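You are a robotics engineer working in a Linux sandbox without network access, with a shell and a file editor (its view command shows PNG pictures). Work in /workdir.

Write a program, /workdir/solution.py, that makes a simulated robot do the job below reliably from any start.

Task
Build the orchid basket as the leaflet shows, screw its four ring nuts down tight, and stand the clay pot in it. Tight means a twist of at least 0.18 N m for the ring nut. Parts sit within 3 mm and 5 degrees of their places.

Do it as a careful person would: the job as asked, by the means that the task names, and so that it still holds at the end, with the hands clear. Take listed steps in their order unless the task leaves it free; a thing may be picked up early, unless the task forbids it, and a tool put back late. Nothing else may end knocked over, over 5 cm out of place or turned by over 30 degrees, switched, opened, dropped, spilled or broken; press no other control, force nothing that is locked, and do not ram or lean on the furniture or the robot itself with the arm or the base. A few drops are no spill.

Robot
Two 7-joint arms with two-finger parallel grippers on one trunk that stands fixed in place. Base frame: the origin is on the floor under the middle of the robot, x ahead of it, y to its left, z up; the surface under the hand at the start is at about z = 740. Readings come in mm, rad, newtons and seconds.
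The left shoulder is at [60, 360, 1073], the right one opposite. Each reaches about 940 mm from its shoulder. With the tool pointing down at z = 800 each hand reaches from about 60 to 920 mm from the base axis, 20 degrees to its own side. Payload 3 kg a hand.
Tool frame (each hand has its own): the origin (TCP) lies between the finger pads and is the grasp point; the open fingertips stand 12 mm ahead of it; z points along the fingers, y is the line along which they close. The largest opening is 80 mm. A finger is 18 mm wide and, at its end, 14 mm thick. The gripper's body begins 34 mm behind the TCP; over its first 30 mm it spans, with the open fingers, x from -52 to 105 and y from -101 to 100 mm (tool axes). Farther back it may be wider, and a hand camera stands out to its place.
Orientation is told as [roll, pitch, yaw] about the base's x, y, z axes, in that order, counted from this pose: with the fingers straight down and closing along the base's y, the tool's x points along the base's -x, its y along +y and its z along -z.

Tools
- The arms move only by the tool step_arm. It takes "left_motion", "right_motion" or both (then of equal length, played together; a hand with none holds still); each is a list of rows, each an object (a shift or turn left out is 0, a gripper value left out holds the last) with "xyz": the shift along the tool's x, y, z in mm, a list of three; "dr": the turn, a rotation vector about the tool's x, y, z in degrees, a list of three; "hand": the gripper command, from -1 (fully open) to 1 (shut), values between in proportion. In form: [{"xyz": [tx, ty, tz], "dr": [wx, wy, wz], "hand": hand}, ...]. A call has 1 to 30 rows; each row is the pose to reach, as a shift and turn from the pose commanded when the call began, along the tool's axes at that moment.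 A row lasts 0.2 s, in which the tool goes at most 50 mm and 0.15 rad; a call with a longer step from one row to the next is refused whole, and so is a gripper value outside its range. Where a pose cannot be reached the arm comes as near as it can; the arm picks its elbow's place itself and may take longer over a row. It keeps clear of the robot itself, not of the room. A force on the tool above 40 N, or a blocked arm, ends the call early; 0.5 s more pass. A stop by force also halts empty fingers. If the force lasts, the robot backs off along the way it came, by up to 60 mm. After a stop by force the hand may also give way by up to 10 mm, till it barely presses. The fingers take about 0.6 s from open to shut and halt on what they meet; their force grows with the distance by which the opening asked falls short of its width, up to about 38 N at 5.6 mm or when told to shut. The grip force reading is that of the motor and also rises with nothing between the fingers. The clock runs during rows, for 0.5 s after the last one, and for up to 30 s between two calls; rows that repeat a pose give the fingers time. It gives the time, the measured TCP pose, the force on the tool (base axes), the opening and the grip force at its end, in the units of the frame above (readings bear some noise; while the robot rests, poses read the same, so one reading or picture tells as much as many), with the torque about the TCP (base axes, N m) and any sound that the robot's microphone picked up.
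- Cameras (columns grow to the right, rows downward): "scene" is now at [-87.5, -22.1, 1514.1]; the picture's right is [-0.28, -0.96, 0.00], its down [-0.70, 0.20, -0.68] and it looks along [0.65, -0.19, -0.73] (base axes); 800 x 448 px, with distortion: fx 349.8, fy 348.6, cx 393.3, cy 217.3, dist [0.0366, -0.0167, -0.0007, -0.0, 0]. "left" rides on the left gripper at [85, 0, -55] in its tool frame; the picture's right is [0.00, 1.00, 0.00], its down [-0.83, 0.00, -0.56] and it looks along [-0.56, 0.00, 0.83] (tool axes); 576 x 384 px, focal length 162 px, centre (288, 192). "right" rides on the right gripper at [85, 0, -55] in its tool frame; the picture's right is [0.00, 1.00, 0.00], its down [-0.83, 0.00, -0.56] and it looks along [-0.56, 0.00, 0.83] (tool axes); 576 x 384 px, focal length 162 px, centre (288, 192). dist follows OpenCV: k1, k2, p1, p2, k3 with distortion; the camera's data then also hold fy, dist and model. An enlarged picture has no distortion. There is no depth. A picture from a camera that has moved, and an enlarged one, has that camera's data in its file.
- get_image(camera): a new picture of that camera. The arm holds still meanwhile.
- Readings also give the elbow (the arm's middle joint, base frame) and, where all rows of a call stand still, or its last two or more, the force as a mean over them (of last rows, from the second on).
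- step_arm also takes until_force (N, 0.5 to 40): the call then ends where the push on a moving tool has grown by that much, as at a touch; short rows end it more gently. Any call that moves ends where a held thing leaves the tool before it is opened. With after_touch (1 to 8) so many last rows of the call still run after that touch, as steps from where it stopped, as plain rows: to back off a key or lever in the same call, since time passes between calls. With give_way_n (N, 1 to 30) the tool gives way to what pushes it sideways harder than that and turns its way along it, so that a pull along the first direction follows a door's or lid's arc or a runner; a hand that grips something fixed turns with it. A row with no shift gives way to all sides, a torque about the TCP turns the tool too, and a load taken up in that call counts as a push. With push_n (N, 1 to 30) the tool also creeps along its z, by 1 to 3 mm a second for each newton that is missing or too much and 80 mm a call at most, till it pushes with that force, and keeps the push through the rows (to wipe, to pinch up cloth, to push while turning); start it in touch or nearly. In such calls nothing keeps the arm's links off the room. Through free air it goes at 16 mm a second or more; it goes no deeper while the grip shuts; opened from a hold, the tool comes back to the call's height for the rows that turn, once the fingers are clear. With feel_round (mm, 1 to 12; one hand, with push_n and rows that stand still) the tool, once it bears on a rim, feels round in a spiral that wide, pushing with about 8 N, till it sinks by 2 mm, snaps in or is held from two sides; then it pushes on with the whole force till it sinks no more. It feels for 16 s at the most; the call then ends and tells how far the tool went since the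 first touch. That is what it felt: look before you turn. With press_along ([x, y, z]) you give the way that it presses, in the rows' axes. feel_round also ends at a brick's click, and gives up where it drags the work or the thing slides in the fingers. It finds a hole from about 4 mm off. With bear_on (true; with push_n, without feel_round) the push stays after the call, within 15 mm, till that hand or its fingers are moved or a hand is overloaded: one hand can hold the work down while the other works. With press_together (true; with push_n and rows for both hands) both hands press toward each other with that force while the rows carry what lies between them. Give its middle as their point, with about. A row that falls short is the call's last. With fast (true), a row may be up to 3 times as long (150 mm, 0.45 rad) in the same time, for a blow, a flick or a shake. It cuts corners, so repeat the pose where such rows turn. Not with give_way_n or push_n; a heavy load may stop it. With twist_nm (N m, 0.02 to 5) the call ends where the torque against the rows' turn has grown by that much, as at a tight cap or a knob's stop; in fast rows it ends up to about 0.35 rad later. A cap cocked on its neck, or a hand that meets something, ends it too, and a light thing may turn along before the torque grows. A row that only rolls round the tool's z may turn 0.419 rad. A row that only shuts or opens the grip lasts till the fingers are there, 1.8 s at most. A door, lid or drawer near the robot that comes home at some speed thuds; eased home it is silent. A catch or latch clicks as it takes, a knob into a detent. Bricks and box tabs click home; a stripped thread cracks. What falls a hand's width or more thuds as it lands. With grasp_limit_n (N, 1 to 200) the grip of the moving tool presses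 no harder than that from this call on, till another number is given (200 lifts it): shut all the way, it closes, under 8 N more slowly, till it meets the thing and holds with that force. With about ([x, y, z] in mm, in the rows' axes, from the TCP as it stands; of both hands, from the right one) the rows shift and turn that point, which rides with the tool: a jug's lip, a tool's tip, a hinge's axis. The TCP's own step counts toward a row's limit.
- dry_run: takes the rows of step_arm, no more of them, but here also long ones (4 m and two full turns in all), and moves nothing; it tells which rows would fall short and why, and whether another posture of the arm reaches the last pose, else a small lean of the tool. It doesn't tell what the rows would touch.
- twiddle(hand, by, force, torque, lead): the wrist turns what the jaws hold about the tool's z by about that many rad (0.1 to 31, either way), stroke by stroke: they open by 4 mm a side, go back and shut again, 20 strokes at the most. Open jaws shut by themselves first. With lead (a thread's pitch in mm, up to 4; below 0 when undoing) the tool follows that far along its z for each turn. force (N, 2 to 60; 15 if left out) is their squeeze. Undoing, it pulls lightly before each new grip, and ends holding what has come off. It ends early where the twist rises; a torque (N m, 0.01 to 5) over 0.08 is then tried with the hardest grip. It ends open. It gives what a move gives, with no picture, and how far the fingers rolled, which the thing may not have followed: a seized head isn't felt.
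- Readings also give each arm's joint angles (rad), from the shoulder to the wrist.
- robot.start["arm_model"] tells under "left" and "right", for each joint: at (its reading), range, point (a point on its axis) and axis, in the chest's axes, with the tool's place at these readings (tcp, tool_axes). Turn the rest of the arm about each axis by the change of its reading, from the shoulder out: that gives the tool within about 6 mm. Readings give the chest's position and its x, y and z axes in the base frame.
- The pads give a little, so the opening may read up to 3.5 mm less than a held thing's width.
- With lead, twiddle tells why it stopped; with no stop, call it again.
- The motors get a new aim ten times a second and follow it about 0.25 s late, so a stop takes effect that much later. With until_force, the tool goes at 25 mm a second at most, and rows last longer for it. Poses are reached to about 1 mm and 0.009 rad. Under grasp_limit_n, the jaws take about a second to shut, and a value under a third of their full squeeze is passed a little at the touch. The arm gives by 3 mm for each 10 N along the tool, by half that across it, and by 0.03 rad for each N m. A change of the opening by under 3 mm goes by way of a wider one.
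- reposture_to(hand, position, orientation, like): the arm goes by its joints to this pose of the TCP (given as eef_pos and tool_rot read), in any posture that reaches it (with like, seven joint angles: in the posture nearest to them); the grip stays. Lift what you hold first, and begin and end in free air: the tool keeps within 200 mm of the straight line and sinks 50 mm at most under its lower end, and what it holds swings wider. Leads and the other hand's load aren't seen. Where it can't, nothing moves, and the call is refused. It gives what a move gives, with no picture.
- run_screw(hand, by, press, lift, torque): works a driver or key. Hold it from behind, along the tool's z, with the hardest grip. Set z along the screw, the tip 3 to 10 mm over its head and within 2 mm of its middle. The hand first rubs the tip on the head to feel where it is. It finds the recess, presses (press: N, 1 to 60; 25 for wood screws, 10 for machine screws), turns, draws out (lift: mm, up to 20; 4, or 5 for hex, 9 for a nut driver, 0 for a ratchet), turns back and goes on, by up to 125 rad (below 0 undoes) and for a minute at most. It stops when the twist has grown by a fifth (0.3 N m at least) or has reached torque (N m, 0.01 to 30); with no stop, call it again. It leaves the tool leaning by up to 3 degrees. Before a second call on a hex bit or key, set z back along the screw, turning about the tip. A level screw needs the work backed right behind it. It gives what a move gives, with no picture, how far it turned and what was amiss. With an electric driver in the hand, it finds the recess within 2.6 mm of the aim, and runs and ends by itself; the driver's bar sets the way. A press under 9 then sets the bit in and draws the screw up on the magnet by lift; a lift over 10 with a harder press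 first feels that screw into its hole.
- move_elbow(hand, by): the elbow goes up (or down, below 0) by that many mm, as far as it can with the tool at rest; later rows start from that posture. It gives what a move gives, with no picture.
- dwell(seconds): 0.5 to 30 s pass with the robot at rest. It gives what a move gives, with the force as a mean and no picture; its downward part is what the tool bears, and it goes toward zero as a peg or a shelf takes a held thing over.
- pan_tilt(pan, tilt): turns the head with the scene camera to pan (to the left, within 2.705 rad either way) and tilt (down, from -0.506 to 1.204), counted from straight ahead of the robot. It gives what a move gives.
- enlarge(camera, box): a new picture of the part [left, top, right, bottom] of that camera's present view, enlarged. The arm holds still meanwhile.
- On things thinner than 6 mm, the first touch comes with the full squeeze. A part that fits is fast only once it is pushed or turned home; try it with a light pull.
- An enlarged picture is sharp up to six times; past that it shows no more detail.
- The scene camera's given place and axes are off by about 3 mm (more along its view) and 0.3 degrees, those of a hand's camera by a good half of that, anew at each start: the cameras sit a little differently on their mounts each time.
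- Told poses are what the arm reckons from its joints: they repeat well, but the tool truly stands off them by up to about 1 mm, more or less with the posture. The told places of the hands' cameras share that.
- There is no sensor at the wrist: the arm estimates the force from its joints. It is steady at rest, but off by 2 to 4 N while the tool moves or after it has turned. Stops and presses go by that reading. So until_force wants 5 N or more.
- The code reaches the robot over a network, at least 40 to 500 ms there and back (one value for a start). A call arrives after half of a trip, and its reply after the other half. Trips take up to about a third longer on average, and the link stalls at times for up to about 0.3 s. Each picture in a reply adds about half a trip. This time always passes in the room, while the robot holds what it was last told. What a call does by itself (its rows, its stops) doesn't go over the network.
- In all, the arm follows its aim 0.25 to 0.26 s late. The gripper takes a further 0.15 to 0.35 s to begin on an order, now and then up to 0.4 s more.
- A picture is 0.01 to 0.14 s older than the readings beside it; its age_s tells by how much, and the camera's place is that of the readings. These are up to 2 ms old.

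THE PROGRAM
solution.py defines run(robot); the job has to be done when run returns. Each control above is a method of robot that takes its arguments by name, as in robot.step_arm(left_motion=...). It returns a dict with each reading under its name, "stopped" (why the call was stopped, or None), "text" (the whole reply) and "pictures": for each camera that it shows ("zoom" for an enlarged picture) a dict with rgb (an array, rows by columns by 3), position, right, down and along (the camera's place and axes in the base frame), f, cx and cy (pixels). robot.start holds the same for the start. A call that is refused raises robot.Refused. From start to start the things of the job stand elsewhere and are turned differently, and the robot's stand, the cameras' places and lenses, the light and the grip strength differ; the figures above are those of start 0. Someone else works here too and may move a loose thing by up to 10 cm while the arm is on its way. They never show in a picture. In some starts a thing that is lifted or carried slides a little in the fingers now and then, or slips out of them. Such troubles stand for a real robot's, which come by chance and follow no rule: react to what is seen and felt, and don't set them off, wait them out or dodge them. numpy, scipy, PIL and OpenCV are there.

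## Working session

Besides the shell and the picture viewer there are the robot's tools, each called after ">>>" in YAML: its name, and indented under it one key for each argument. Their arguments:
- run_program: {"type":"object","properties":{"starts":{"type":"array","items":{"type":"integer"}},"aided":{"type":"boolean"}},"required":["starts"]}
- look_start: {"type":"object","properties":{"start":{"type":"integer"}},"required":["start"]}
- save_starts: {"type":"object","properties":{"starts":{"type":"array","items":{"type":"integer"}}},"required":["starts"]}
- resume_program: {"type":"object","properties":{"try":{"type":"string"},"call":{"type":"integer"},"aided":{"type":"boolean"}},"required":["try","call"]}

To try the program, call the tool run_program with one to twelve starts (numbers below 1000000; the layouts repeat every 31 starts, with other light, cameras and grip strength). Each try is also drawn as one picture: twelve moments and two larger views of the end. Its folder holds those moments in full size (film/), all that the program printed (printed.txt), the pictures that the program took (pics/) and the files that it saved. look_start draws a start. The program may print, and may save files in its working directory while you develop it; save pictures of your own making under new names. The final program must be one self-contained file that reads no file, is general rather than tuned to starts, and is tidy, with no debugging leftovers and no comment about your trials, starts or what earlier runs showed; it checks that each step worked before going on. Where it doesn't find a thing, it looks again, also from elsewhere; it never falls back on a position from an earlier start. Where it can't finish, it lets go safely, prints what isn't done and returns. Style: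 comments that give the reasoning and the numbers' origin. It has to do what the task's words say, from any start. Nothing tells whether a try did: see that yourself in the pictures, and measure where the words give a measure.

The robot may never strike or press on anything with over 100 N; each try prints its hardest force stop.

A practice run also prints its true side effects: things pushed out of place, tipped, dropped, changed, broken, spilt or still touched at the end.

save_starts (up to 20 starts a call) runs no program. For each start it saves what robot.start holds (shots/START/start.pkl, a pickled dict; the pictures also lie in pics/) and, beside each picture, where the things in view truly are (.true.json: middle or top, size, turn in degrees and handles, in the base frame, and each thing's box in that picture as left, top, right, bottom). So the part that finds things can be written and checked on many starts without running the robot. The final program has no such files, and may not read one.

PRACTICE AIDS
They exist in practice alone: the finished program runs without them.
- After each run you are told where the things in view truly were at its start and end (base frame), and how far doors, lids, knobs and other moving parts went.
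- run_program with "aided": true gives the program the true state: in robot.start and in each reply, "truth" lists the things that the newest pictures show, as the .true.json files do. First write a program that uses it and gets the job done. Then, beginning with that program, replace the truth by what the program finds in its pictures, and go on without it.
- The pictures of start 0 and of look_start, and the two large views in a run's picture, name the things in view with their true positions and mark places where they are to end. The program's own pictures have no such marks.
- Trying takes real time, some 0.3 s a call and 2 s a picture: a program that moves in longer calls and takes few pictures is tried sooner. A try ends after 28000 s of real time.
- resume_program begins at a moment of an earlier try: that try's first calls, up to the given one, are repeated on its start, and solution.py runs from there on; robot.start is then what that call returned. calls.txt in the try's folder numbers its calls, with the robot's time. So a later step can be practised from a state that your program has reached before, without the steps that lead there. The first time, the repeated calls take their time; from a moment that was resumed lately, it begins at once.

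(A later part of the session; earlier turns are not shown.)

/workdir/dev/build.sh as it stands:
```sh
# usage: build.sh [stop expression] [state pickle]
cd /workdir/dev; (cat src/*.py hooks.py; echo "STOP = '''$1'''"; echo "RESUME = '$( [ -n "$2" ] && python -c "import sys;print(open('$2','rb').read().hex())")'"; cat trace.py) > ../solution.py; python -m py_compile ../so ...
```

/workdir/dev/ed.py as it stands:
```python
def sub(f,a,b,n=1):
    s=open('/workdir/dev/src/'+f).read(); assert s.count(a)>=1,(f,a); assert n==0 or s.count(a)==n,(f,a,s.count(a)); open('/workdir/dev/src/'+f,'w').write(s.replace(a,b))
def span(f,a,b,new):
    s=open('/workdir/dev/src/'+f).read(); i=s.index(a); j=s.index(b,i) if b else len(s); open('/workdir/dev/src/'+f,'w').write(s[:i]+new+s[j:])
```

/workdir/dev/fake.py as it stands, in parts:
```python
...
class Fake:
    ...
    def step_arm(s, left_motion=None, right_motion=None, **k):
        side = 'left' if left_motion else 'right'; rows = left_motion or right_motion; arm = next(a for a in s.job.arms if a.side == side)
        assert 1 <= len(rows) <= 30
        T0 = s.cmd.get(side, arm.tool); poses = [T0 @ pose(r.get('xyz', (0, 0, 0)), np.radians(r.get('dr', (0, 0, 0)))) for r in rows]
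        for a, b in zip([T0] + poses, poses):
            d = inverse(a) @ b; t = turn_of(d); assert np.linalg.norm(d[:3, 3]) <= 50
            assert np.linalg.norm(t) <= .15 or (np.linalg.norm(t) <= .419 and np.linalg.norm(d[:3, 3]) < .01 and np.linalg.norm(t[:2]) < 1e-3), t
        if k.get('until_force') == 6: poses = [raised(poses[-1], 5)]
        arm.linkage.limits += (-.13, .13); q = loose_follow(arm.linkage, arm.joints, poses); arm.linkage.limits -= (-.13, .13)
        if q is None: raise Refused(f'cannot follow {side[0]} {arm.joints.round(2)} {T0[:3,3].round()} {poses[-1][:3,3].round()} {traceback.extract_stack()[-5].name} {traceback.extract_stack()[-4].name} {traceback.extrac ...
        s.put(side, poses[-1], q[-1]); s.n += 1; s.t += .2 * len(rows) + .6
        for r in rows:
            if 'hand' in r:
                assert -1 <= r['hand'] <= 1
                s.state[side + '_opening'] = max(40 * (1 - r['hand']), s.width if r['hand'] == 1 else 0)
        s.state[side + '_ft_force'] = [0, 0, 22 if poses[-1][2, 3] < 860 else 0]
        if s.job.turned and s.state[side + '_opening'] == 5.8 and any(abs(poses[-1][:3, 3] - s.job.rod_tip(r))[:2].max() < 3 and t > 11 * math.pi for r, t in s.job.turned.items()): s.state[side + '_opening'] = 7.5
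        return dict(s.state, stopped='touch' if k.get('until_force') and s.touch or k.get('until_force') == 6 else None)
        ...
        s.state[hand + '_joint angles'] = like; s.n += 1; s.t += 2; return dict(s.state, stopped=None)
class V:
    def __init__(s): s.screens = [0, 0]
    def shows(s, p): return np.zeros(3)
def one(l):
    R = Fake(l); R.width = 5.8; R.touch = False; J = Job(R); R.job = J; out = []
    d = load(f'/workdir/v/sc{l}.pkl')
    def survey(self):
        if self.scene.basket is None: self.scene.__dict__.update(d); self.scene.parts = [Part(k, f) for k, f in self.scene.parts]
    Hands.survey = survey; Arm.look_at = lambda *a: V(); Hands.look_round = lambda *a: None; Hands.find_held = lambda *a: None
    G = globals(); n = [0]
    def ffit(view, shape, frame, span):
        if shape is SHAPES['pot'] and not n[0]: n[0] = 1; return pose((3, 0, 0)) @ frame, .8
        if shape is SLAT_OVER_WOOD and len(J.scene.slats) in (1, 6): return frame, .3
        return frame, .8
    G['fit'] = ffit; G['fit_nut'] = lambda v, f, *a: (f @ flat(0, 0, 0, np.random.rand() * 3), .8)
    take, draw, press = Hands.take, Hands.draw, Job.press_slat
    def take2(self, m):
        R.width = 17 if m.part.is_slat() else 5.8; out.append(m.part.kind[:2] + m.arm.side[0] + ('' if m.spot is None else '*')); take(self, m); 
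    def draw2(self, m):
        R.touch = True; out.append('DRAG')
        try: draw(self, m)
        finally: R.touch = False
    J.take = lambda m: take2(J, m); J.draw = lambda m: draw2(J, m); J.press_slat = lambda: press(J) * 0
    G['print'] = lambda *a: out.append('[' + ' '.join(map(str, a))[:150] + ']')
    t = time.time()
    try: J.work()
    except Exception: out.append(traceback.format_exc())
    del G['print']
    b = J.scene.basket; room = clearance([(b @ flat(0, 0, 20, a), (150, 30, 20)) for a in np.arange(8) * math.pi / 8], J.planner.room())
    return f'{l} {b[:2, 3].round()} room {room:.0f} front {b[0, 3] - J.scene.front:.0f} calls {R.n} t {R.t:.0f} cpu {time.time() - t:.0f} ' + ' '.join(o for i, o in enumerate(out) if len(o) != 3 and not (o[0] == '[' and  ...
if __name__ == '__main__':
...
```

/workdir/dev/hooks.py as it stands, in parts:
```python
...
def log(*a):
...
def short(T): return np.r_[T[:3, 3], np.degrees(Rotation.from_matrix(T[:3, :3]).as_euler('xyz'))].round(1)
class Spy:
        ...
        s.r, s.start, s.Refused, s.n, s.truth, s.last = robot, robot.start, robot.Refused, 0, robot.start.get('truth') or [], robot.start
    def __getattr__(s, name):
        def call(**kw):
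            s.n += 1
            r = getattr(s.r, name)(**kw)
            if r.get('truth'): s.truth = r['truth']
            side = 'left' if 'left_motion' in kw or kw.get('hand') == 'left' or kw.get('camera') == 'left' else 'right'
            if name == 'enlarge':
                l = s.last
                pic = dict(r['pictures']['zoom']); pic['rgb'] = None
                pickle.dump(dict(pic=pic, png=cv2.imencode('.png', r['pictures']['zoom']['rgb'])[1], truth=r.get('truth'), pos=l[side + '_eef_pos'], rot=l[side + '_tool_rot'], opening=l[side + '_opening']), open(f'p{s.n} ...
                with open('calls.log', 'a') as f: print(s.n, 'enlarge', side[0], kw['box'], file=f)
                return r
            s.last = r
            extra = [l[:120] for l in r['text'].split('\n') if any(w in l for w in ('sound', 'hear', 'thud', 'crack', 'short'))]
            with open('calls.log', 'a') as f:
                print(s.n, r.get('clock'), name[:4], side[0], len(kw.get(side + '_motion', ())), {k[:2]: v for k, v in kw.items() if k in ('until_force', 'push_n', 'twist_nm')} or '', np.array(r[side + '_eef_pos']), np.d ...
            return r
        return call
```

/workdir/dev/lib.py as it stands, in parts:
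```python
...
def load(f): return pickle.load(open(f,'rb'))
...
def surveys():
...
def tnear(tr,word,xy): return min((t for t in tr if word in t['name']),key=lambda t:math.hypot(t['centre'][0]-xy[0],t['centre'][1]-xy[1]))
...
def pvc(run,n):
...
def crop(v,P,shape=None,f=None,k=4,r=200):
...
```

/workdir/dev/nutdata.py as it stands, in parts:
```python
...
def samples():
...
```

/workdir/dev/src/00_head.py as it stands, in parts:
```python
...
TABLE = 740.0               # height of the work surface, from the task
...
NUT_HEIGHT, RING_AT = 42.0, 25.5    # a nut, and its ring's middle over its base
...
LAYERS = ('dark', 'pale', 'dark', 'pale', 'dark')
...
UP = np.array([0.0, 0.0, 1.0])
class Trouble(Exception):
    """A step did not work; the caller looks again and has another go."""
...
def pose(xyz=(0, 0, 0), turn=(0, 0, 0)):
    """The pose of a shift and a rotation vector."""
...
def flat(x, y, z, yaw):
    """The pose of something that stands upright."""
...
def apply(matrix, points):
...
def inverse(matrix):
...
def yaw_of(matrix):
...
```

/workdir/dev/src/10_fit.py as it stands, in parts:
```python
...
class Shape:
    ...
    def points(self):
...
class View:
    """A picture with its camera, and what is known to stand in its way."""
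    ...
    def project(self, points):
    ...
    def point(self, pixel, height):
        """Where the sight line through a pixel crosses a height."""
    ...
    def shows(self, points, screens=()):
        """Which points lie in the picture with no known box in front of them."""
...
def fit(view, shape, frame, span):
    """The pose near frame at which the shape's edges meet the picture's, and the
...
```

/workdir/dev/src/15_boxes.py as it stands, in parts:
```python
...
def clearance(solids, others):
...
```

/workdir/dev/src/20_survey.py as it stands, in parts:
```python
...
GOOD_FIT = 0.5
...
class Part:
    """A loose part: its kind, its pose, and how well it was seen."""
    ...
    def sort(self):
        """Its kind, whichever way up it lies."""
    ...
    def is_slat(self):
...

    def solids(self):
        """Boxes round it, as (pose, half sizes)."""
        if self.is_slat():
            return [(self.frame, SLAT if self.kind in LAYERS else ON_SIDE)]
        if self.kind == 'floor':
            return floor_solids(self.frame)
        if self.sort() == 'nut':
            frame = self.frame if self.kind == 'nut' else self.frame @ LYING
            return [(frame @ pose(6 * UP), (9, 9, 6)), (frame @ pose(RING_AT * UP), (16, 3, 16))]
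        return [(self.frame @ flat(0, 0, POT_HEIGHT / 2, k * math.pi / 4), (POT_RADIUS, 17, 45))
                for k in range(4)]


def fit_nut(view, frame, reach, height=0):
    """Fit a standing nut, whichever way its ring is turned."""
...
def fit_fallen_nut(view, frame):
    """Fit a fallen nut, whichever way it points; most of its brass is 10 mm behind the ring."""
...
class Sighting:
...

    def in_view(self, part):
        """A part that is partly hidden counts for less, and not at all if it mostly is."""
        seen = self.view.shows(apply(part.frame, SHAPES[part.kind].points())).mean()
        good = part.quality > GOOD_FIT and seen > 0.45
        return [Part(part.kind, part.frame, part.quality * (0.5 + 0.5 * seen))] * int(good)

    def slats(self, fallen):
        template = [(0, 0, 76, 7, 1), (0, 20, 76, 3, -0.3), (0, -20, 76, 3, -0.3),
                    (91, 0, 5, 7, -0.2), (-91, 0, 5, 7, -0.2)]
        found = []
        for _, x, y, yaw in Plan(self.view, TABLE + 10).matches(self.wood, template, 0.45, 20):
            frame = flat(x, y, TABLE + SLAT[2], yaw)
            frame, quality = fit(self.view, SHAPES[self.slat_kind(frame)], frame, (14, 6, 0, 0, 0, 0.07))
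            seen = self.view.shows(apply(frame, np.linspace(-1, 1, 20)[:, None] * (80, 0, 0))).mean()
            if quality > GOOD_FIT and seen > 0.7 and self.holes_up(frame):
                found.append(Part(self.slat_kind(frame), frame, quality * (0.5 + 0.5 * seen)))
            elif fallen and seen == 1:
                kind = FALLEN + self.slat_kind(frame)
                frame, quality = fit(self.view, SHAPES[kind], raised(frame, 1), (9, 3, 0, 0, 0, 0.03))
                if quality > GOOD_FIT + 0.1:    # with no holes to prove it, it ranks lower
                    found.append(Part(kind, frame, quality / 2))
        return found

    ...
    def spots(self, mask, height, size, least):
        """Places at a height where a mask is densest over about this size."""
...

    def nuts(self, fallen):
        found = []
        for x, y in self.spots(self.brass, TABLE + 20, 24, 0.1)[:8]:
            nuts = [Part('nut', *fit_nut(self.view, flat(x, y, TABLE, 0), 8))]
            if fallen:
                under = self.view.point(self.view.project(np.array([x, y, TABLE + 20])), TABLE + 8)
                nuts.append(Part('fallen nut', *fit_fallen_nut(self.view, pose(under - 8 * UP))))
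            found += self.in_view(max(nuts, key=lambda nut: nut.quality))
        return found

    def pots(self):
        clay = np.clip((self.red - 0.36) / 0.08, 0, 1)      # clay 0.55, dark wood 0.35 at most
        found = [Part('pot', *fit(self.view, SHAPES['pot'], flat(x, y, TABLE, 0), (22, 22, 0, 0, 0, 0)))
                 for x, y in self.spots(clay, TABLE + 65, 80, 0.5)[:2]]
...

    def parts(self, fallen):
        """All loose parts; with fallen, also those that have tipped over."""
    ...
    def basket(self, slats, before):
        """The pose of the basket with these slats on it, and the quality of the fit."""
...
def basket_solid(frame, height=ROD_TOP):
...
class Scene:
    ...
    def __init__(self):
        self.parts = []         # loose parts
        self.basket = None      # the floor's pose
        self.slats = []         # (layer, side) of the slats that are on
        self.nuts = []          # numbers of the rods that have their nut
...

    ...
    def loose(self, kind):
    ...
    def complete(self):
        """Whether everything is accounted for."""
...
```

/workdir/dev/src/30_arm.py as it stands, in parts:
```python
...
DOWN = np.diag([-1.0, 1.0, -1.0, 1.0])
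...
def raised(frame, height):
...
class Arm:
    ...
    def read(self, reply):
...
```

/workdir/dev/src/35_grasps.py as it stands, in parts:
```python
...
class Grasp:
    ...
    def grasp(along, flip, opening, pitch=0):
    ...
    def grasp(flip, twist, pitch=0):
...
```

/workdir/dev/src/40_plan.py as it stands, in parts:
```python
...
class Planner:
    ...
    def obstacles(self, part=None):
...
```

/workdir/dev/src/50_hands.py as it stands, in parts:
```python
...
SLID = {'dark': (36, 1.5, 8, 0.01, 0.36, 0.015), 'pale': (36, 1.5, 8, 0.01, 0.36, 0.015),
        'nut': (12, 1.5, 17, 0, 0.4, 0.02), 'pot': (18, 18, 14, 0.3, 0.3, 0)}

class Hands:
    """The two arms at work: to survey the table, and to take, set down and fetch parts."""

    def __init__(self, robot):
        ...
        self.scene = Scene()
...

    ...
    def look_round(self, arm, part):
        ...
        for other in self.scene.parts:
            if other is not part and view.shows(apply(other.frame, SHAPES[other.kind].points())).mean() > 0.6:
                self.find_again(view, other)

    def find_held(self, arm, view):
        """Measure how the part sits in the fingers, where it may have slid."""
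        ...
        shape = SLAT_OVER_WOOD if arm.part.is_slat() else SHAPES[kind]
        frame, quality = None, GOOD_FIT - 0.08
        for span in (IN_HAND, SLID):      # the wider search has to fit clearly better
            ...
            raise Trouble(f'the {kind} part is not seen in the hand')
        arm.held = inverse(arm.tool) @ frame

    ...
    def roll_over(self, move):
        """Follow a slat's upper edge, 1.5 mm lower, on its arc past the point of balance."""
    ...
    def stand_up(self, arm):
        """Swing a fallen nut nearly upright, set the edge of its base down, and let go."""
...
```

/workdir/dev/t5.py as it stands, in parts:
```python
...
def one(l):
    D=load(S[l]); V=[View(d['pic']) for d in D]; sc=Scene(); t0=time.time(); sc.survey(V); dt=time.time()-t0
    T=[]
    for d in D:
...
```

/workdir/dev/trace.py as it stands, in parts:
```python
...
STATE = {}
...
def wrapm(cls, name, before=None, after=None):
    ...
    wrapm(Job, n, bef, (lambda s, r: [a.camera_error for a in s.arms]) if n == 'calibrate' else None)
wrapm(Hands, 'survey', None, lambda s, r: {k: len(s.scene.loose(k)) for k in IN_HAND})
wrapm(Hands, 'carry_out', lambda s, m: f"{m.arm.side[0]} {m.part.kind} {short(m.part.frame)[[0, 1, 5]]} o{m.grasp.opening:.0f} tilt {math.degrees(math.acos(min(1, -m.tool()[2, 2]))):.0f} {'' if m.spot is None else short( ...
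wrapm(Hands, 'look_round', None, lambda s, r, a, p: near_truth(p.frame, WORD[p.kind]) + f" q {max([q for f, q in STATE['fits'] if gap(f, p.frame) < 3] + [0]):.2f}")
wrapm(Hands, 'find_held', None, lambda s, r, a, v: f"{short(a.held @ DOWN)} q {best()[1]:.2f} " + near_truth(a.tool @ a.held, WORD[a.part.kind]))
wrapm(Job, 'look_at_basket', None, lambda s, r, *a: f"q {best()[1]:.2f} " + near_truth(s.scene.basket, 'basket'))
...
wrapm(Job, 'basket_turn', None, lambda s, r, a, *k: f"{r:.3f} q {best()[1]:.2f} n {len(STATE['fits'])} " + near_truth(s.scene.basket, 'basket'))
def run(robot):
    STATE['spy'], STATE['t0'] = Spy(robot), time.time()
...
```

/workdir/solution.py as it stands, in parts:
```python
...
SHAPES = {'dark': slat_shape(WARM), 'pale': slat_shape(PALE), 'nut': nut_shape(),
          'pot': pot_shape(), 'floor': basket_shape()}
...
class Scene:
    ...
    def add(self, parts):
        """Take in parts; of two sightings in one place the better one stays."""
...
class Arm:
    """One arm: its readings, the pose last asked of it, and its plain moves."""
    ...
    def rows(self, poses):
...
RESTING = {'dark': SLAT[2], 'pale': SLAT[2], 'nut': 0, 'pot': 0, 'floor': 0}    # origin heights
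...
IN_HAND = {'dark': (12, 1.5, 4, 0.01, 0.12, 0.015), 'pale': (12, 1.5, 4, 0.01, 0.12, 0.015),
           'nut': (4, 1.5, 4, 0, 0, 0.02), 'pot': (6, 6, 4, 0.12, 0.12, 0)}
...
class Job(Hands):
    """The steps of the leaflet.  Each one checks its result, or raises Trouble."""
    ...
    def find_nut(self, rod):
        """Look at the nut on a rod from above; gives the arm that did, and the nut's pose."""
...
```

```bash
cd /workdir/dev; export OMP_NUM_THREADS=1 OPENBLAS_NUM_THREADS=1; python - <<'E'
s=open('fake.py').read()
s=s.replace("poses = [raised(poses[-1], 5)]","poses = [raised(poses[-1], 7 if poses[-1][2, 3] > 864.7 else 4.5)]")
s=s.replace("class V:\n","class V:\n    eye = np.array([0, 0, 2000.])\n").replace("s.screens = [0, 0]","s.screens = [0, 0]")
s=s.replace("R.width = 17 if m.part.is_slat() else 5.8; out.append(m.part.kind[:2] +","R.width = 17 if m.part.is_slat() else 30 if m.part.kind == 'fallen nut' else 5.8; out.append(m.part.kind.replace('fallen ', 'F')[:2] +")
s=s.replace("    G['print'] =","""    def roll2(m):
        R.touch = True; out.append('ROLL')
        try: Hands.roll_over(J, m)
        finally: R.touch = False
        m.part.kind = m.part.sort(); m.part.frame = m.part.frame @ pose((0, 17 * m.grasp.across, -1))
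    def stand2(arm):
        p = arm.part; t = time.time(); Hands.stand_up(J, arm); out.append(f'STAND{arm.side[0]}{p.frame[:2, 3].round()}{time.time() - t:.0f}s')
    J.roll_over, J.stand_up = roll2, stand2
    fetch = J.fetch; rng = np.random.default_rng(l); done = set()
    def fetch2(kind):
        S = J.scene
        if FALL and kind != 'pot' and kind not in done and len(S.loose(kind)) == 1:
            done.add(kind); p = S.loose(kind)[0]; p.kind = FALLEN + kind
            while True:
                p.frame = flat(*(S.basket[:2, 3] + rng.uniform(-1, 1, 2) * (170 if kind == 'nut' else 230)), TABLE + RESTING[p.kind], rng.uniform(-3.14, 3.14))
                if clearance(p.solids(), J.planner.obstacles(p) + [basket_solid(S.basket)]) > 2 and p.frame[0, 3] > S.front + 30: break
            out.append(f'<{kind} {clearance(p.solids(), [basket_solid(S.basket)]):.0f}>')
        return fetch(kind)
    J.fetch = fetch2
    G['print'] =""")
s=s.replace("def one(l):","import os; FALL = os.environ.get('FALL')\ndef one(l):")
s=s.replace("if len(o) != 3 and","if (len(o) != 3 or o[0] == 'F') and")
open('fake.py','w').write(s)
s=open('t5.py').read().replace("sc.survey(V)","sc.survey(V,bool(__import__('os').environ.get('FALL')))"); open('t5.py','w').write(s)
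s=open('trace.py').read().replace("WORD[p.kind]","WORD[p.sort()]").replace("WORD[a.part.kind]","WORD[a.part.sort()]").replace("{k: len(s.scene.loose(k)) for k in IN_HAND}","{k: len(s.scene.loose(k)) for k in SHAPES if s.scene.loose(k)}")
open('trace.py','w').write(s)
E
time FALL=1 python fake.py 2>&1 | cut -c1-330
```

```text
0 [430. -75.] room 60 front 145 calls 593 t 928 cpu 11 dar* nur* nul* nur* flr* <pale 60> ROLL dal* <dark 60> ROLL <nut 60> Fnr* Fnr STANDr[360. 200.]1s [The basket is built.]
1 [490.  75.] room 60 front 159 calls 562 t 882 cpu 8 dal* dal* nul* flr* <pale 33> ROLL dal* <dark 60> ROLL <nut 8> Fnl* Fnl STANDl[731.  25.]1s [The basket is built.]
2 [430.   0.] room 60 front 145 calls 568 t 902 cpu 13 nur* nur* dar* flr* par* DRAG <pale 24> ROLL pal* <dark 59> ROLL <nut 25> Fnl STANDl[460. 250.]1s [The basket is built.]
3 [520. -15.] room 60 front 237 calls 562 t 893 cpu 16 dal* nur* flr* par* <pale 60> ROLL <dark 60> ROLL dar* <nut 17> Fnr* Fnr STANDr[ 533. -250.]0s [The basket is built.]
4 [520. -60.] room 60 front 237 calls 567 t 898 cpu 6 nur* par* nul* flr* <pale 44> ROLL <dark 12> ROLL <nut 36> DRAG Fnl STANDl[458. 175.]0s [The basket is built.]
5 [ 659. -130.] room 60 front 375 calls 28 t 39 cpu 4 dal* [Trying again: cannot follow l [-0.35 -0.06  0.63  2.68  0.07  0.51  1.47] [459. 250. 890.] [459. 250. 742.] set_down feel creep] [While clearing away: cannot follow l [-0.35 -0.06  0.63  2.68  0.07  0.51  1.47] [459. 250. 890.] [459. 250. 742.] set_down feel creep] [Not
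6 [475. 120.] room 60 front 191 calls 563 t 885 cpu 8 dal* flr* <pale 60> Fpl* ROLL dal* <dark 60> ROLL <nut 14> Fnl* Fnl STANDl[709. 125.]1s [The basket is built.]
7 [460. -45.] room 60 front 177 calls 570 t 902 cpu 10 nur* nul* flr* <pale 16> ROLL <dark 34> Fdr* ROLL <nut 58> Fnl* Fnl STANDl[458. 200.]0s [The basket is built.]
8 [520. -60.] room 60 front 235 calls 589 t 938 cpu 15 nul* nur* flr* <pale 60> Fpr* ROLL par* dal* <dark 60> ROLL dar* <nut 60> Fnl STANDl[360. 175.]0s [The basket is built.]
9 [445.  45.] room 60 front 162 calls 557 t 899 cpu 7 dar* flr* <pale 60> ROLL dal* <dark 29> Fdl* ROLL <nut 53> Fnl* Fnl STANDl[658. 225.]0s [The basket is built.]
10 [445. -15.] room 60 front 161 calls 570 t 890 cpu 9 dal* dal* nur* flr* par* <pale 60> ROLL <dark 60> ROLL <nut 60> Fnl* Fnr STANDr[634. 125.]0s [The basket is built.]
11 [505. -30.] room 60 front 222 calls 560 t 892 cpu 8 nul* flr* DRAG <pale 10> ROLL pal* dal* <dark 4> ROLL DRAG <nut 8> Fnr* Fnr STANDr[ 708. -100.]1s [The basket is built.]
12 [460. 120.] room 25 front 176 calls 532 t 865 cpu 8 dar* dal* flr* <pale 60> Fpl* ROLL <dark 42> ROLL <nut 60> Fnr STANDr[ 584. -125.]0s [The basket is built.]
13 [460.  45.] room 54 front 175 calls 353 t 626 cpu 24 dal* flr* par* <pale 60> ROLL <dark 60> ROLL <nut 26> DRAG [Trying again: the right arm has no clear path] [Not done: 4 nuts to screw tight, 1 pot to stand in the middle]
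14 [595. -45.] room 60 front 313 calls 549 t 857 cpu 7 nur* nur* flr* <pale 20> ROLL <dark 8> ROLL DRAG <nut 53> DRAG Fnr* Fnr STANDr[ 707. -325.]1s [The basket is built.]
15 [475.  45.] room 60 front 192 calls 555 t 876 cpu 8 dar* nul* nul* flr* par* <pale 39> ROLL <dark 60> ROLL <nut 51> Fnl* Fnr STANDr[633.  50.]3s [The basket is built.]
16 [415.  60.] room 60 front 131 calls 556 t 894 cpu 7 nur* flr* <pale 60> ROLL DRAG <dark 60> ROLL <nut 43> Fnl* Fnl STANDl[659.  50.]0s [The basket is built.]
17 [430. -15.] room 60 front 147 calls 571 t 940 cpu 13 dar* dar* flr* par* <pale 60> ROLL <dark 20> DRAG Fdl* ROLL <nut 60> Fnl STANDl[633. 125.]0s [The basket is built.]
18 [520.  30.] room 60 front 239 calls 574 t 891 cpu 10 dar* dal* flr* <pale 60> Fpl* ROLL <dark 60> ROLL dal* <nut 59> Fnl* Fnl STANDl[656. 250.]0s [The basket is built.]
19 [415. -30.] room 60 front 132 calls 531 t 829 cpu 6 nul* flr* <pale 38> ROLL <dark 60> ROLL <nut 37> Fnr* Fnr STANDr[483. 225.]0s [The basket is built.]
20 [460.   0.] room 60 front 176 calls 569 t 901 cpu 17 dal* dar* flr* <pale 60> Fpr* ROLL par* <dark 59> ROLL nur* <nut 48> DRAG Fnr STANDr[ 459. -275.]8s [The basket is built.]
21 [520. -30.] room 60 front 236 calls 572 t 890 cpu 8 pal* nul* flr* DRAG par* <pale 22> ROLL pal* <dark 31> ROLL <nut 33> DRAG Fnr* Fnr STANDr[ 459. -275.]0s [The basket is built.]
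22 [490.   0.] room 60 front 208 calls 564 t 891 cpu 8 dal* dal* flr* <pale 6> Fpl* ROLL <dark 59> ROLL <nut 26> Fnr* Fnl STANDl[482. 250.]0s [The basket is built.]
23 [415. -60.] room 60 front 132 calls 557 t 883 cpu 6 dal* flr* par* par* <pale 15> Fpl* ROLL dal* <dark 60> ROLL <nut 50> Fnl STANDl[508. 175.]0s [The basket is built.]
24 [475. 120.] room 60 front 146 calls 554 t 877 cpu 5 dal* nur* flr* <pale 43> ROLL pal* dal* <dark 60> ROLL <nut 48> Fnr STANDr[ 504. -125.]0s [The basket is built.]
25 [445. -15.] room 60 front 163 calls 394 t 657 cpu 24 dal* flr* par* par* <pale 60> Fpr* ROLL par* <dark 60> ROLL nur* <nut 21> [Trying again: no fallen nut part is to be had] [Not done: 4 nuts to screw tight, 1 pot to stand in the middle]
26 [ 550. -105.] room 60 front 267 calls 583 t 913 cpu 10 dal* nul* dal* nur* flr* par* <pale 35> ROLL dar* <dark 47> ROLL dar* <nut 6> Fnr* Fnr STANDr[333.  25.]0s [The basket is built.]
27 [475.   0.] room 60 front 190 calls 550 t 845 cpu 5 dal* dal* flr* par* <pale 46> ROLL dal* <dark 60> ROLL <nut 50> Fnl* Fnl STANDl[710. 125.]0s [The basket is built.]
28 [475. 120.] room 55 front 143 calls 345 t 600 cpu 6 nul* flr* dal* <pale 10> ROLL dal* <dark 60> ROLL <nut 10> [Trying again: no fallen nut part is to be had] [Not done: 4 nuts to screw tight, 1 pot to stand in the middle]
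29 [475.  90.] room 57 front 191 calls 576 t 921 cpu 9 dal* nur* flr* par* <pale 60> ROLL <dark 58> Fdr* ROLL <nut 60> Fnl* Fnl STANDl[659. 125.]1s [The basket is built.]
30 [445. -15.] room 60 front 162 calls 576 t 899 cpu 7 nul* nur* flr* par* <pale 31> ROLL <dark 23> Fdl* ROLL dal* <nut 27> Fnl* Fnr STANDr[433. 225.]0s [The basket is built.]
real	2m34.017s
user	4m50.220s
sys	0m1.281s
```

```bash
cd /workdir/dev; export OMP_NUM_THREADS=1 OPENBLAS_NUM_THREADS=1; sed -i "s/        if k.get('until_force') == 6: poses/        if traceback.extract_stack()[-5].name == 'set_down' and 'until_force' in k: poses = poses[:-1] + [raised(poses[-1], 13)]\n&/" fake.py; mkdir -p /workdir/v/keep; cp /workdir/v/sc*.pkl /workdir/v/keep/; time FALL=1 python t5.py | cut -c1-200; python fake.py 5
```

```text
0 13s err 5 q 0.69 wall -628 front 285 leaf 3 str 15 []
1 9s err 3 q 0.68 wall -531 front 331 leaf 3 str 13 []
2 10s err 3 q 0.64 wall -528 front 285 leaf 3 str 15 []
3 9s err 3 q 0.70 wall -528 front 283 leaf 3 str 14 []
4 10s err 5 q 0.71 wall -523 front 283 leaf 3 str 13 []
5 9s err 2 q 0.67 wall -530 front 284 leaf 3 str 15 []
6 10s err 3 q 0.63 wall -532 front 284 leaf 3 str 15 []
7 9s err 3 q 0.70 wall -530 front 283 leaf 3 str 13 []
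8 10s err 2 q 0.71 wall -528 front 285 leaf 3 str 14 []
9 9s err 2 q 0.63 wall -580 front 283 leaf 3 str 17 []
10 12s err 6 q 0.68 wall -585 front 284 leaf 4 str 17 []
11 9s err 3 q 0.66 wall -528 front 283 leaf 3 str 15 []
12 11s err 5 q 0.63 wall -578 front 284 leaf 3 str 16 []
13 11s err 2 q 0.68 wall -629 front 285 leaf 3 str 18 []
14 10s err 3 q 0.63 wall -529 front 282 leaf 3 str 14 []
15 11s err 6 q 0.67 wall -524 front 283 leaf 3 str 15 [('miss', 'nut', [540.0, 29.0]), ('extra', 'fallen nut', [546.0, 52.0], np.float64(0.8))]
16 10s err 5 q 0.69 wall -531 front 284 leaf 3 str 15 []
17 10s err 3 q 0.68 wall -529 front 283 leaf 4 str 15 []
18 10s err 2 q 0.76 wall -530 front 281 leaf 3 str 16 [('miss', 'nut', [830.0, 48.0]), ('extra', 'fallen nut', [841.0, 61.0], np.float64(0.79))]
19 10s err 4 q 0.73 wall -526 front 283 leaf 3 str 15 []
20 11s err 3 q 0.70 wall -531 front 284 leaf 3 str 15 []
21 10s err 3 q 0.74 wall -529 front 284 leaf 3 str 13 []
22 9s err 2 q 0.71 wall -527 front 282 leaf 3 str 15 []
23 8s err 2 q 0.67 wall -529 front 283 leaf 3 str 16 []
24 11s err 3 q 0.73 wall -531 front 329 leaf 3 str 13 []
25 10s err 3 q 0.66 wall -529 front 282 leaf 3 str 15 []
26 9s err 4 q 0.66 wall -583 front 283 leaf 3 str 17 []
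27 10s err 5 q 0.71 wall -533 front 285 leaf 3 str 15 []
28 10s err 4 q 0.63 wall -582 front 332 leaf 3 str 14 []
29 9s err 7 q 0.63 wall -575 front 284 leaf 3 str 17 []
30 9s err 3 q 0.72 wall -528 front 283 leaf 3 str 13 []
5 [490.   0.] room 60 front 206 calls 544 t 865 cpu 9 dal* dal* flr* por* DRAG dal* nul* nur* [The basket is built.]
real	2m39.605s
user	4m48.648s
sys	0m3.036s
```

```bash
cd /workdir/dev; export OMP_NUM_THREADS=1 OPENBLAS_NUM_THREADS=1; cat > d6.py <<'E'
from nutdata import *
S=[s for s in samples() if s[0]=='held']
v,T,tr=pvc('029_start111',345); S.append(('held','111',345,v,T,tnear(tr,'nut',T[:2,3])))
class A: pass
E=[]
for k,name,n,v,T,t in S:
    a=A(); a.tool=T; a.part=Part('nut',None); best=None
    a.held=inverse(T)@flat(*T[:2,3],T[2,3]-27,yaw_of(T@DOWN))
    try: Hands.find_held(None,a,v)
    except Trouble as e: print(name,n,e); continue
    d=(apply(T@a.held,21*UP)-t['centre'])@T[:3,:3]; E.append(d)
    if abs(a.held[2,0])>.02 or abs(d).max()>1.8: print(name,n,d,short(a.held@DOWN),t['tilt'])
print(np.mean(E,0),np.std(E,0))
E
python d6.py
```

```text
029_start101 317 [-0.65 -0.13  1.81] [-1.89  0.   28.9  -0.23 -0.   -0.48] 1
029_start102 478 [ 0.4   0.05 -1.91] [ 1.39 -0.51 25.79 -0.23  0.    0.38] 1
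029_start108 358 [ 1.98  0.29 -1.35] [ 2.35 -0.61 25.25 -0.   -0.17  0.68] 0
029_start108 397 [ 1.89 -0.21 -1.15] [ 2.82 -0.78 25.75 -0.11  0.12  0.46] 0
029_start109 335 [ 1.96 -0.65 -2.65] [ 2.08 -0.47 25.45  0.23 -0.17 -0.85] 1
029_start109 386 [ 1.19 -0.81 -2.71] [ 2.44 -0.83 24.29  0.   -0.11 -0.02] 0
111 345 the nut part is not seen in the hand
[-0.11  0.07 -0.27] [0.85 0.56 0.95]
```

```bash
cd /workdir/dev; export OMP_NUM_THREADS=1 OPENBLAS_NUM_THREADS=1; cat > d6.py <<'E'
from lib import *
v,T,tr=pvc('029_start111',345); t=tnear(tr,'nut',T[:2,3])
f0=flat(*T[:2,3],T[2,3]-27,yaw_of(T@DOWN)); ims=[]
print(short(T),t['centre'])
for dz in (0,6,12,18):
  for p in (-.3,0,.3):
    g=raised(f0,-dz)@pose(RING_AT*UP)@pose(turn=(0,p,0))@pose(-RING_AT*UP)
    f,q=fit(v,SHAPES['nut'],g,(6,1.5,4,0,.18,.02)); print(dz,p,'%.2f'%q,short(inverse(f0)@f),apply(f,21*UP))
f,q=fit(v,SHAPES['nut'],f0,SLID['nut']); print(q,short(inverse(f0)@f))
S=surveys()
for l,c in ((15,(540,29)),(18,(830,48))):
    for d in load(S[l]):
        v=View(d['pic']); P=np.array([*c,760.])
        if not v.shows(P[None]).all(): continue
        a,qa=fit_nut(v,flat(*c,TABLE,0),8); b,qb=fit_fallen_nut(v,pose(v.point(v.project(P),748)-8*UP)); print(l,'%.2f %.2f'%(qa,qb),short(b)[:2])
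        ims+=[crop(v,P,SHAPES['nut'],a,k=6,r=130),crop(v,P,SHAPES['fallen nut'],b,k=6,r=130)]
cv2.imwrite('/workdir/v/a.png',np.vstack([np.hstack(ims[0::2]),np.hstack(ims[1::2])]))
E
python d6.py
```

```text
[ 471.9   103.4   905.8  -179.77    0.     13.61] [471.0, 103.0, 885.0]
0 -0.3 0.25 [ 11.83  -0.1    3.61  -0.19 -17.81   0.6 ] [466.62 102.22 902.4 ]
0 0 0.26 [-0.81  0.22 -1.78  0.03 -5.03 -0.98] [474.54 103.79 897.93]
0 0.3 0.28 [-4.9  -0.24 -3.38  0.29 20.81  0.86] [469.36 103.03 895.05]
6 -0.3 0.39 [ 5.81 -0.1  -9.61  0.04 -5.03 -0.17] [468.02 102.57 890.11]
6 0 0.52 [  4.58  -0.1  -12.6   -0.    -4.63   0.01] [469.08 102.81 887.14]
6 0.3 0.39 [-2.14 -0.33 -9.06 -0.51 19.59 -1.57] [467.06 102.57 889.52]
12 -0.3 0.64 [  6.18  -0.15 -13.43  -0.03 -15.99   0.11] [471.48 103.45 885.56]
12 0 0.63 [  6.76  -0.16 -14.     0.05 -16.43  -0.3 ] [471.07 103.35 884.94]
12 0.3 0.38 [-2.16  0.28 -9.11  0.55 20.    1.65] [467.08 101.94 889.42]
18 -0.3 0.70 [  6.31  -0.19 -13.56   0.64 -16.11  -2.22] [471.38 103.48 885.42]
18 0 0.51 [  7.33   0.25 -15.97  -0.08 -11.61   1.4 ] [468.93 102.5  883.4 ]
18 0.3 0.37 [ -2.27  -0.4  -15.88  -0.8   22.32  -2.3 ] [466.25 102.47 882.34]
0.36394047891782527 [  8.1    0.17 -12.7   -0.03  -2.67   0.67]
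15 0.76 0.80 [545.84  51.99]
15 0.70 0.49 [544.58   9.94]
18 0.77 0.77 [839.92  61.23]
18 0.72 0.57 [837.2   32.52]
```

View /workdir/v/a.png

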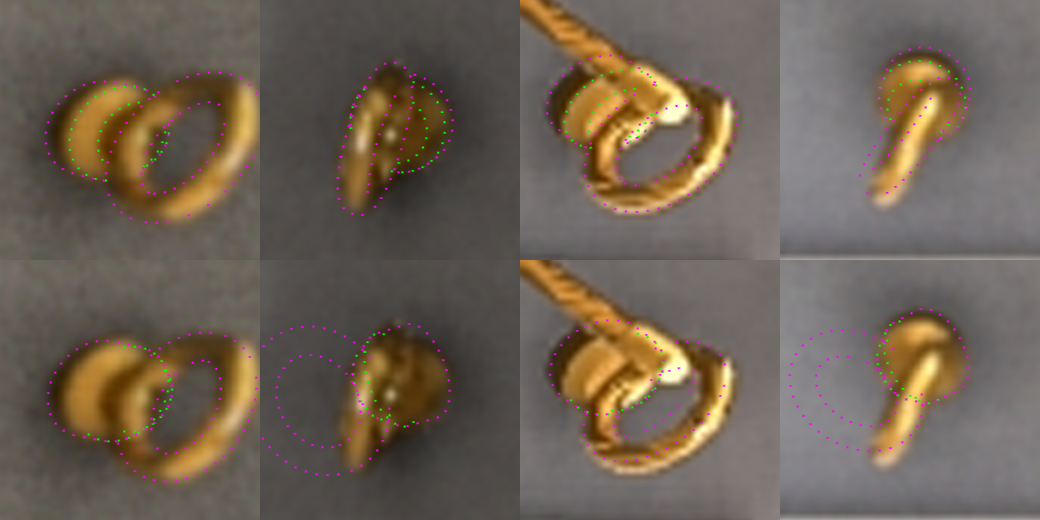

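```bash
cd /workdir/dev; export OMP_NUM_THREADS=1 OPENBLAS_NUM_THREADS=1; python - <<'E'
from ed import *
f='20_survey.py'
span(f,"    def in_view","    def slats(self, fallen)","")
span(f,"    def nuts(self, fallen):","    def pots",'''    def nuts(self, fallen):
        found = []
        for x, y in self.spots(self.brass, TABLE + 20, 24, 0.1)[:8]:
            found.append(Part('nut', *fit_nut(self.view, flat(x, y, TABLE, 0), 8)))
            if fallen:
                under = self.view.point(self.view.project(np.array([x, y, TABLE + 20])), TABLE + 8)
                found.append(Part('fallen nut', *fit_fallen_nut(self.view, pose(under - 8 * UP))))
        return [nut for nut in found if nut.quality > GOOD_FIT and nut.in_sight(self.view) > 0.4]

''')
sub(f,'''    def solids(self):
        """Boxes round it''','''    def in_sight(self, view):
        """The share of it that a view can show."""
        return view.shows(apply(self.frame, SHAPES[self.kind].points())).mean()

    def solids(self):
        """Boxes round it''')
sub(f,'''        self.parts = []
        self.add([part for sight in sights for part in sight.parts(fallen)])
''','''        found = [part for sight in sights for part in sight.parts(fallen)]
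        for nut in (part for part in found if fallen and part.sort() == 'nut'):
            # From one side a standing nut can look like a fallen one, but not from all.
            nut.quality = np.average(
                [fit(sight.view, SHAPES[nut.kind], nut.frame, (5, 5, 0, 0, 0, 0.1))[1] for sight in sights],
                weights=[nut.in_sight(sight.view) ** 4 for sight in sights])
        self.parts = []
        self.add(found)
''')
f='50_hands.py'
sub(f,"view.shows(apply(other.frame, SHAPES[other.kind].points())).mean() > 0.6","other.in_sight(view) > 0.6")
span(f,"SLID = ","\n\nclass Hands","""SLID = {'dark': (36, 1.5, 5, 0.01, 0.14, 0.015), 'pale': (36, 1.5, 5, 0.01, 0.14, 0.015),
        'nut': (6, 1.5, 5, 0, 0.16, 0.02), 'pot': (12, 12, 5, 0.2, 0.14, 0)}
""")
span(f,"        frame, quality = None, GOOD","        arm.held = inverse(arm.tool) @ frame",'''        frame, quality = fit(bare, shape, arm.tool @ arm.held, IN_HAND[kind])
        if quality < GOOD_FIT + 0.1:    # it slides down, and turns about the line of the grip
            guesses = [arm.tool @ pose((0, 0, down), (0, tilt, 0)) @ arm.held
                       for down in (0, 8, 16) for tilt in (0, -0.24, 0.24)]
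            wider = max((fit(bare, shape, guess, SLID[kind]) for guess in guesses), key=lambda r: r[1])
            if wider[1] > quality + 0.08:
                frame, quality = wider
        if quality < GOOD_FIT:
            raise Trouble(f'the {kind} part is not seen in the hand')
''')
E
cat > d6.py <<'E'
from nutdata import *
import os,re
class A: pass
v,T,tr=pvc('029_start111',345)
a=A(); a.tool=T; a.part=Part('nut',None); a.held=inverse(T)@flat(*T[:2,3],T[2,3]-27,yaw_of(T@DOWN)); Hands.find_held(None,a,v); print(short(a.held@DOWN))
for run in sorted(glob.glob('/workdir/runs/029_start*')):
    name=os.path.basename(run)
    for l in open(run+'/log.txt'):
        w=l.split()
        if len(w)<3: continue
        if w[1]=='carry_out': last=w[3]
        if w[1]=='find_held' and last in LAYERS and float(l.split(' q ')[1].split()[0])<.62:
            x=[float(x) for x in re.findall(r'-?\d+\.\d*',l.split('find_held')[1])[:6]]
            v,T,tr=pvc(name,int(w[0])); a.tool=T; a.part=Part(last,None); a.held=pose((-4 if x[0]>-9 else -14,0,7.5))@DOWN
            try: Hands.find_held(None,a,v); print(name,w[0],x[:5],l.split(' q ')[1][:4],short(a.held@DOWN)[:5])
            except Trouble as e: print(name,w[0],e)
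E
python d6.py;  FALL=1 python t5.py 15 18 3 7 | cut -c1-200
```

```text
[ -6.49  -0.06  40.71  -0.8  -16.38   2.14]
15 11s err 6 q 0.68 wall -524 front 283 leaf 3 str 15 []
18 10s err 4 q 0.73 wall -530 front 281 leaf 3 str 16 []
3 8s err 3 q 0.70 wall -528 front 283 leaf 3 str 14 []
7 9s err 4 q 0.70 wall -530 front 283 leaf 3 str 13 []
```

```bash
cd /workdir/dev; cat > inject.py <<'E'
# ======== fault injection (development only)
_run2 = run
def run(robot):
    seed = int(abs(sum(robot.start['left_eef_pos']) + sum(robot.start['head pan, tilt']) * 1000) * 10) if 'head pan, tilt' in robot.start else int(robot.start['pictures']['scene']['rgb'][::7, ::7].sum())
    rng = np.random.default_rng(seed); mode = MODES[seed % len(MODES)]
    drops = {'slat': set(rng.choice(10, 3, replace=False).tolist()), 'nut': set()}[mode]; ndrops = {0, 2} if mode == 'nut' else {3}
    log('mode', mode, drops, ndrops)
    play, go, tip, fetch = Arm.play, Hands.go, Job.rod_tip, Hands.fetch
    def fetch2(self, kind):
        arm = fetch(self, kind); S = self.scene
        n, D = (len(S.nuts), ndrops) if kind == 'nut' else (len(S.slats), drops)
        STATE['armed'] = kind != 'pot' and n in D; D.discard(n)
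        STATE['offset'] = np.append(OFFSET * np.array([math.cos(seed), math.sin(seed)]), 0) * (kind == 'nut' and n == 1)
        return arm
    def play2(self, rows, **o):
        if STATE.get('armed') and self.part and len(rows) > 3 and not o:
            STATE['armed'] = False; k = int(rng.integers(0, len(rows) - 1)); rows = [dict(r) for r in rows[:k + 4]]
            rows[k]['hand'] = 1 - (self.opening + 8) / 40; play(self, rows); play(self, [{'hand': 1}])
            log(STATE['spy'].n, 'DROP', self.part.kind, k, short(self.tool), 'basket', short(STATE['job'].scene.basket)[[0, 1, 5]], len(STATE['job'].scene.slats)); return 'dropped'
        return play(self, rows, **o)
    enter = Job.enter_rod
    def enter2(self, arm, rod):
        Job.rod_tip = lambda s, r: tip(s, r) + STATE.get('offset', 0)
        try: r = enter(self, arm, rod)
        finally: Job.rod_tip = tip
        log(STATE['spy'].n, '   enter', r, STATE.get('offset'), 'held', short(arm.held @ DOWN)[:3], 'foot', ((arm.tool @ arm.held)[:3, 3] - tip(self, rod)).round(1)); return r
    def skip(self):
        rod = next(rod for rod in self.scene.nuts if rod not in self.down); self.find_nut(rod); self.down.add(rod)
    Arm.play, Hands.fetch, Job.enter_rod, Job.run_down = play2, fetch2, enter2, skip
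    _run2(robot)
E
python - <<'E'
s=open('trace.py').read()
s=s.replace("def run(robot):","""wrapm(Hands, 'roll_over', lambda s, m: '')
wrapm(Hands, 'stand_up', lambda s, a: f'open {a.opening}', lambda s, r, a: f'{short(a.tool @ DOWN)}')
def odd(): return [(t['name'][:4], t['centre'], t['yaw'], t.get('tilt')) for t in STATE['spy'].seen.values() if t.get('tilt')]
def run(robot):""")
s=s.replace("lambda s, r: {k: len(s.scene.loose(k)) for k in SHAPES if s.scene.loose(k)})","lambda s, r: f'{s.scene.complete()} ' + str({k: len(s.scene.loose(k)) for k in SHAPES if s.scene.loose(k)}) + str([(p.kind, short(p.frame)[[0, 1, 5]].round().tolist()) for p in s.scene.parts if FALLEN in p.kind]) + f' TRUE {odd()}')")
s=s.replace("wrapm(Hands, 'survey', None,","wrapm(Hands, 'survey', lambda s: STATE['spy'].seen.clear() or '',")
open('trace.py','w').write(s)
s=open('hooks.py').read()
s=s.replace("    def __getattr__(s, name):","        s.seen = {}\n    def __getattr__(s, name):").replace("if r.get('truth'): s.truth = r['truth']","if r.get('truth'):\n                s.truth = r['truth']\n                if name == 'enlarge': s.seen.update({tuple(t['centre']): t for t in s.truth})")
s=s.replace("if any(w in l for w in ('sound', 'hear', 'thud', 'crack', 'short'))]","if any(w in l for w in ('sound', 'hear', 'thud', 'crack', 'short'))] + ([r['text'][:500]] if 'feel_round' in kw else [])")
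open('hooks.py','w').write(s)
E
sh build.sh "len(job.down) == 4"; (echo "MODES, OFFSET = ['slat', 'nut'], 2.6"; cat inject.py) >> ../solution.py; python -m py_compile ../solution.py; python -c "
import pickle; d=pickle.load(open('/workdir/shots/3/start.pkl','rb')); print([k for k in d])"
```

```text
['stopped', 'text', 'clock', 'left_eef_pos', 'left_tool_rot', 'left_ft_force', 'left_ft_torque', 'left_opening', 'left_grasp_force', 'left_joint angles', 'left_elbow', 'right_eef_pos', 'right_tool_rot', 'right_ft_force', 'right_ft_torque', 'right_opening', 'right_grasp_force', 'right_joint angles', 'right_elbow', 'chest position', 'chest axes', 'head pan, tilt', 'pictures', 'arm_model']
```

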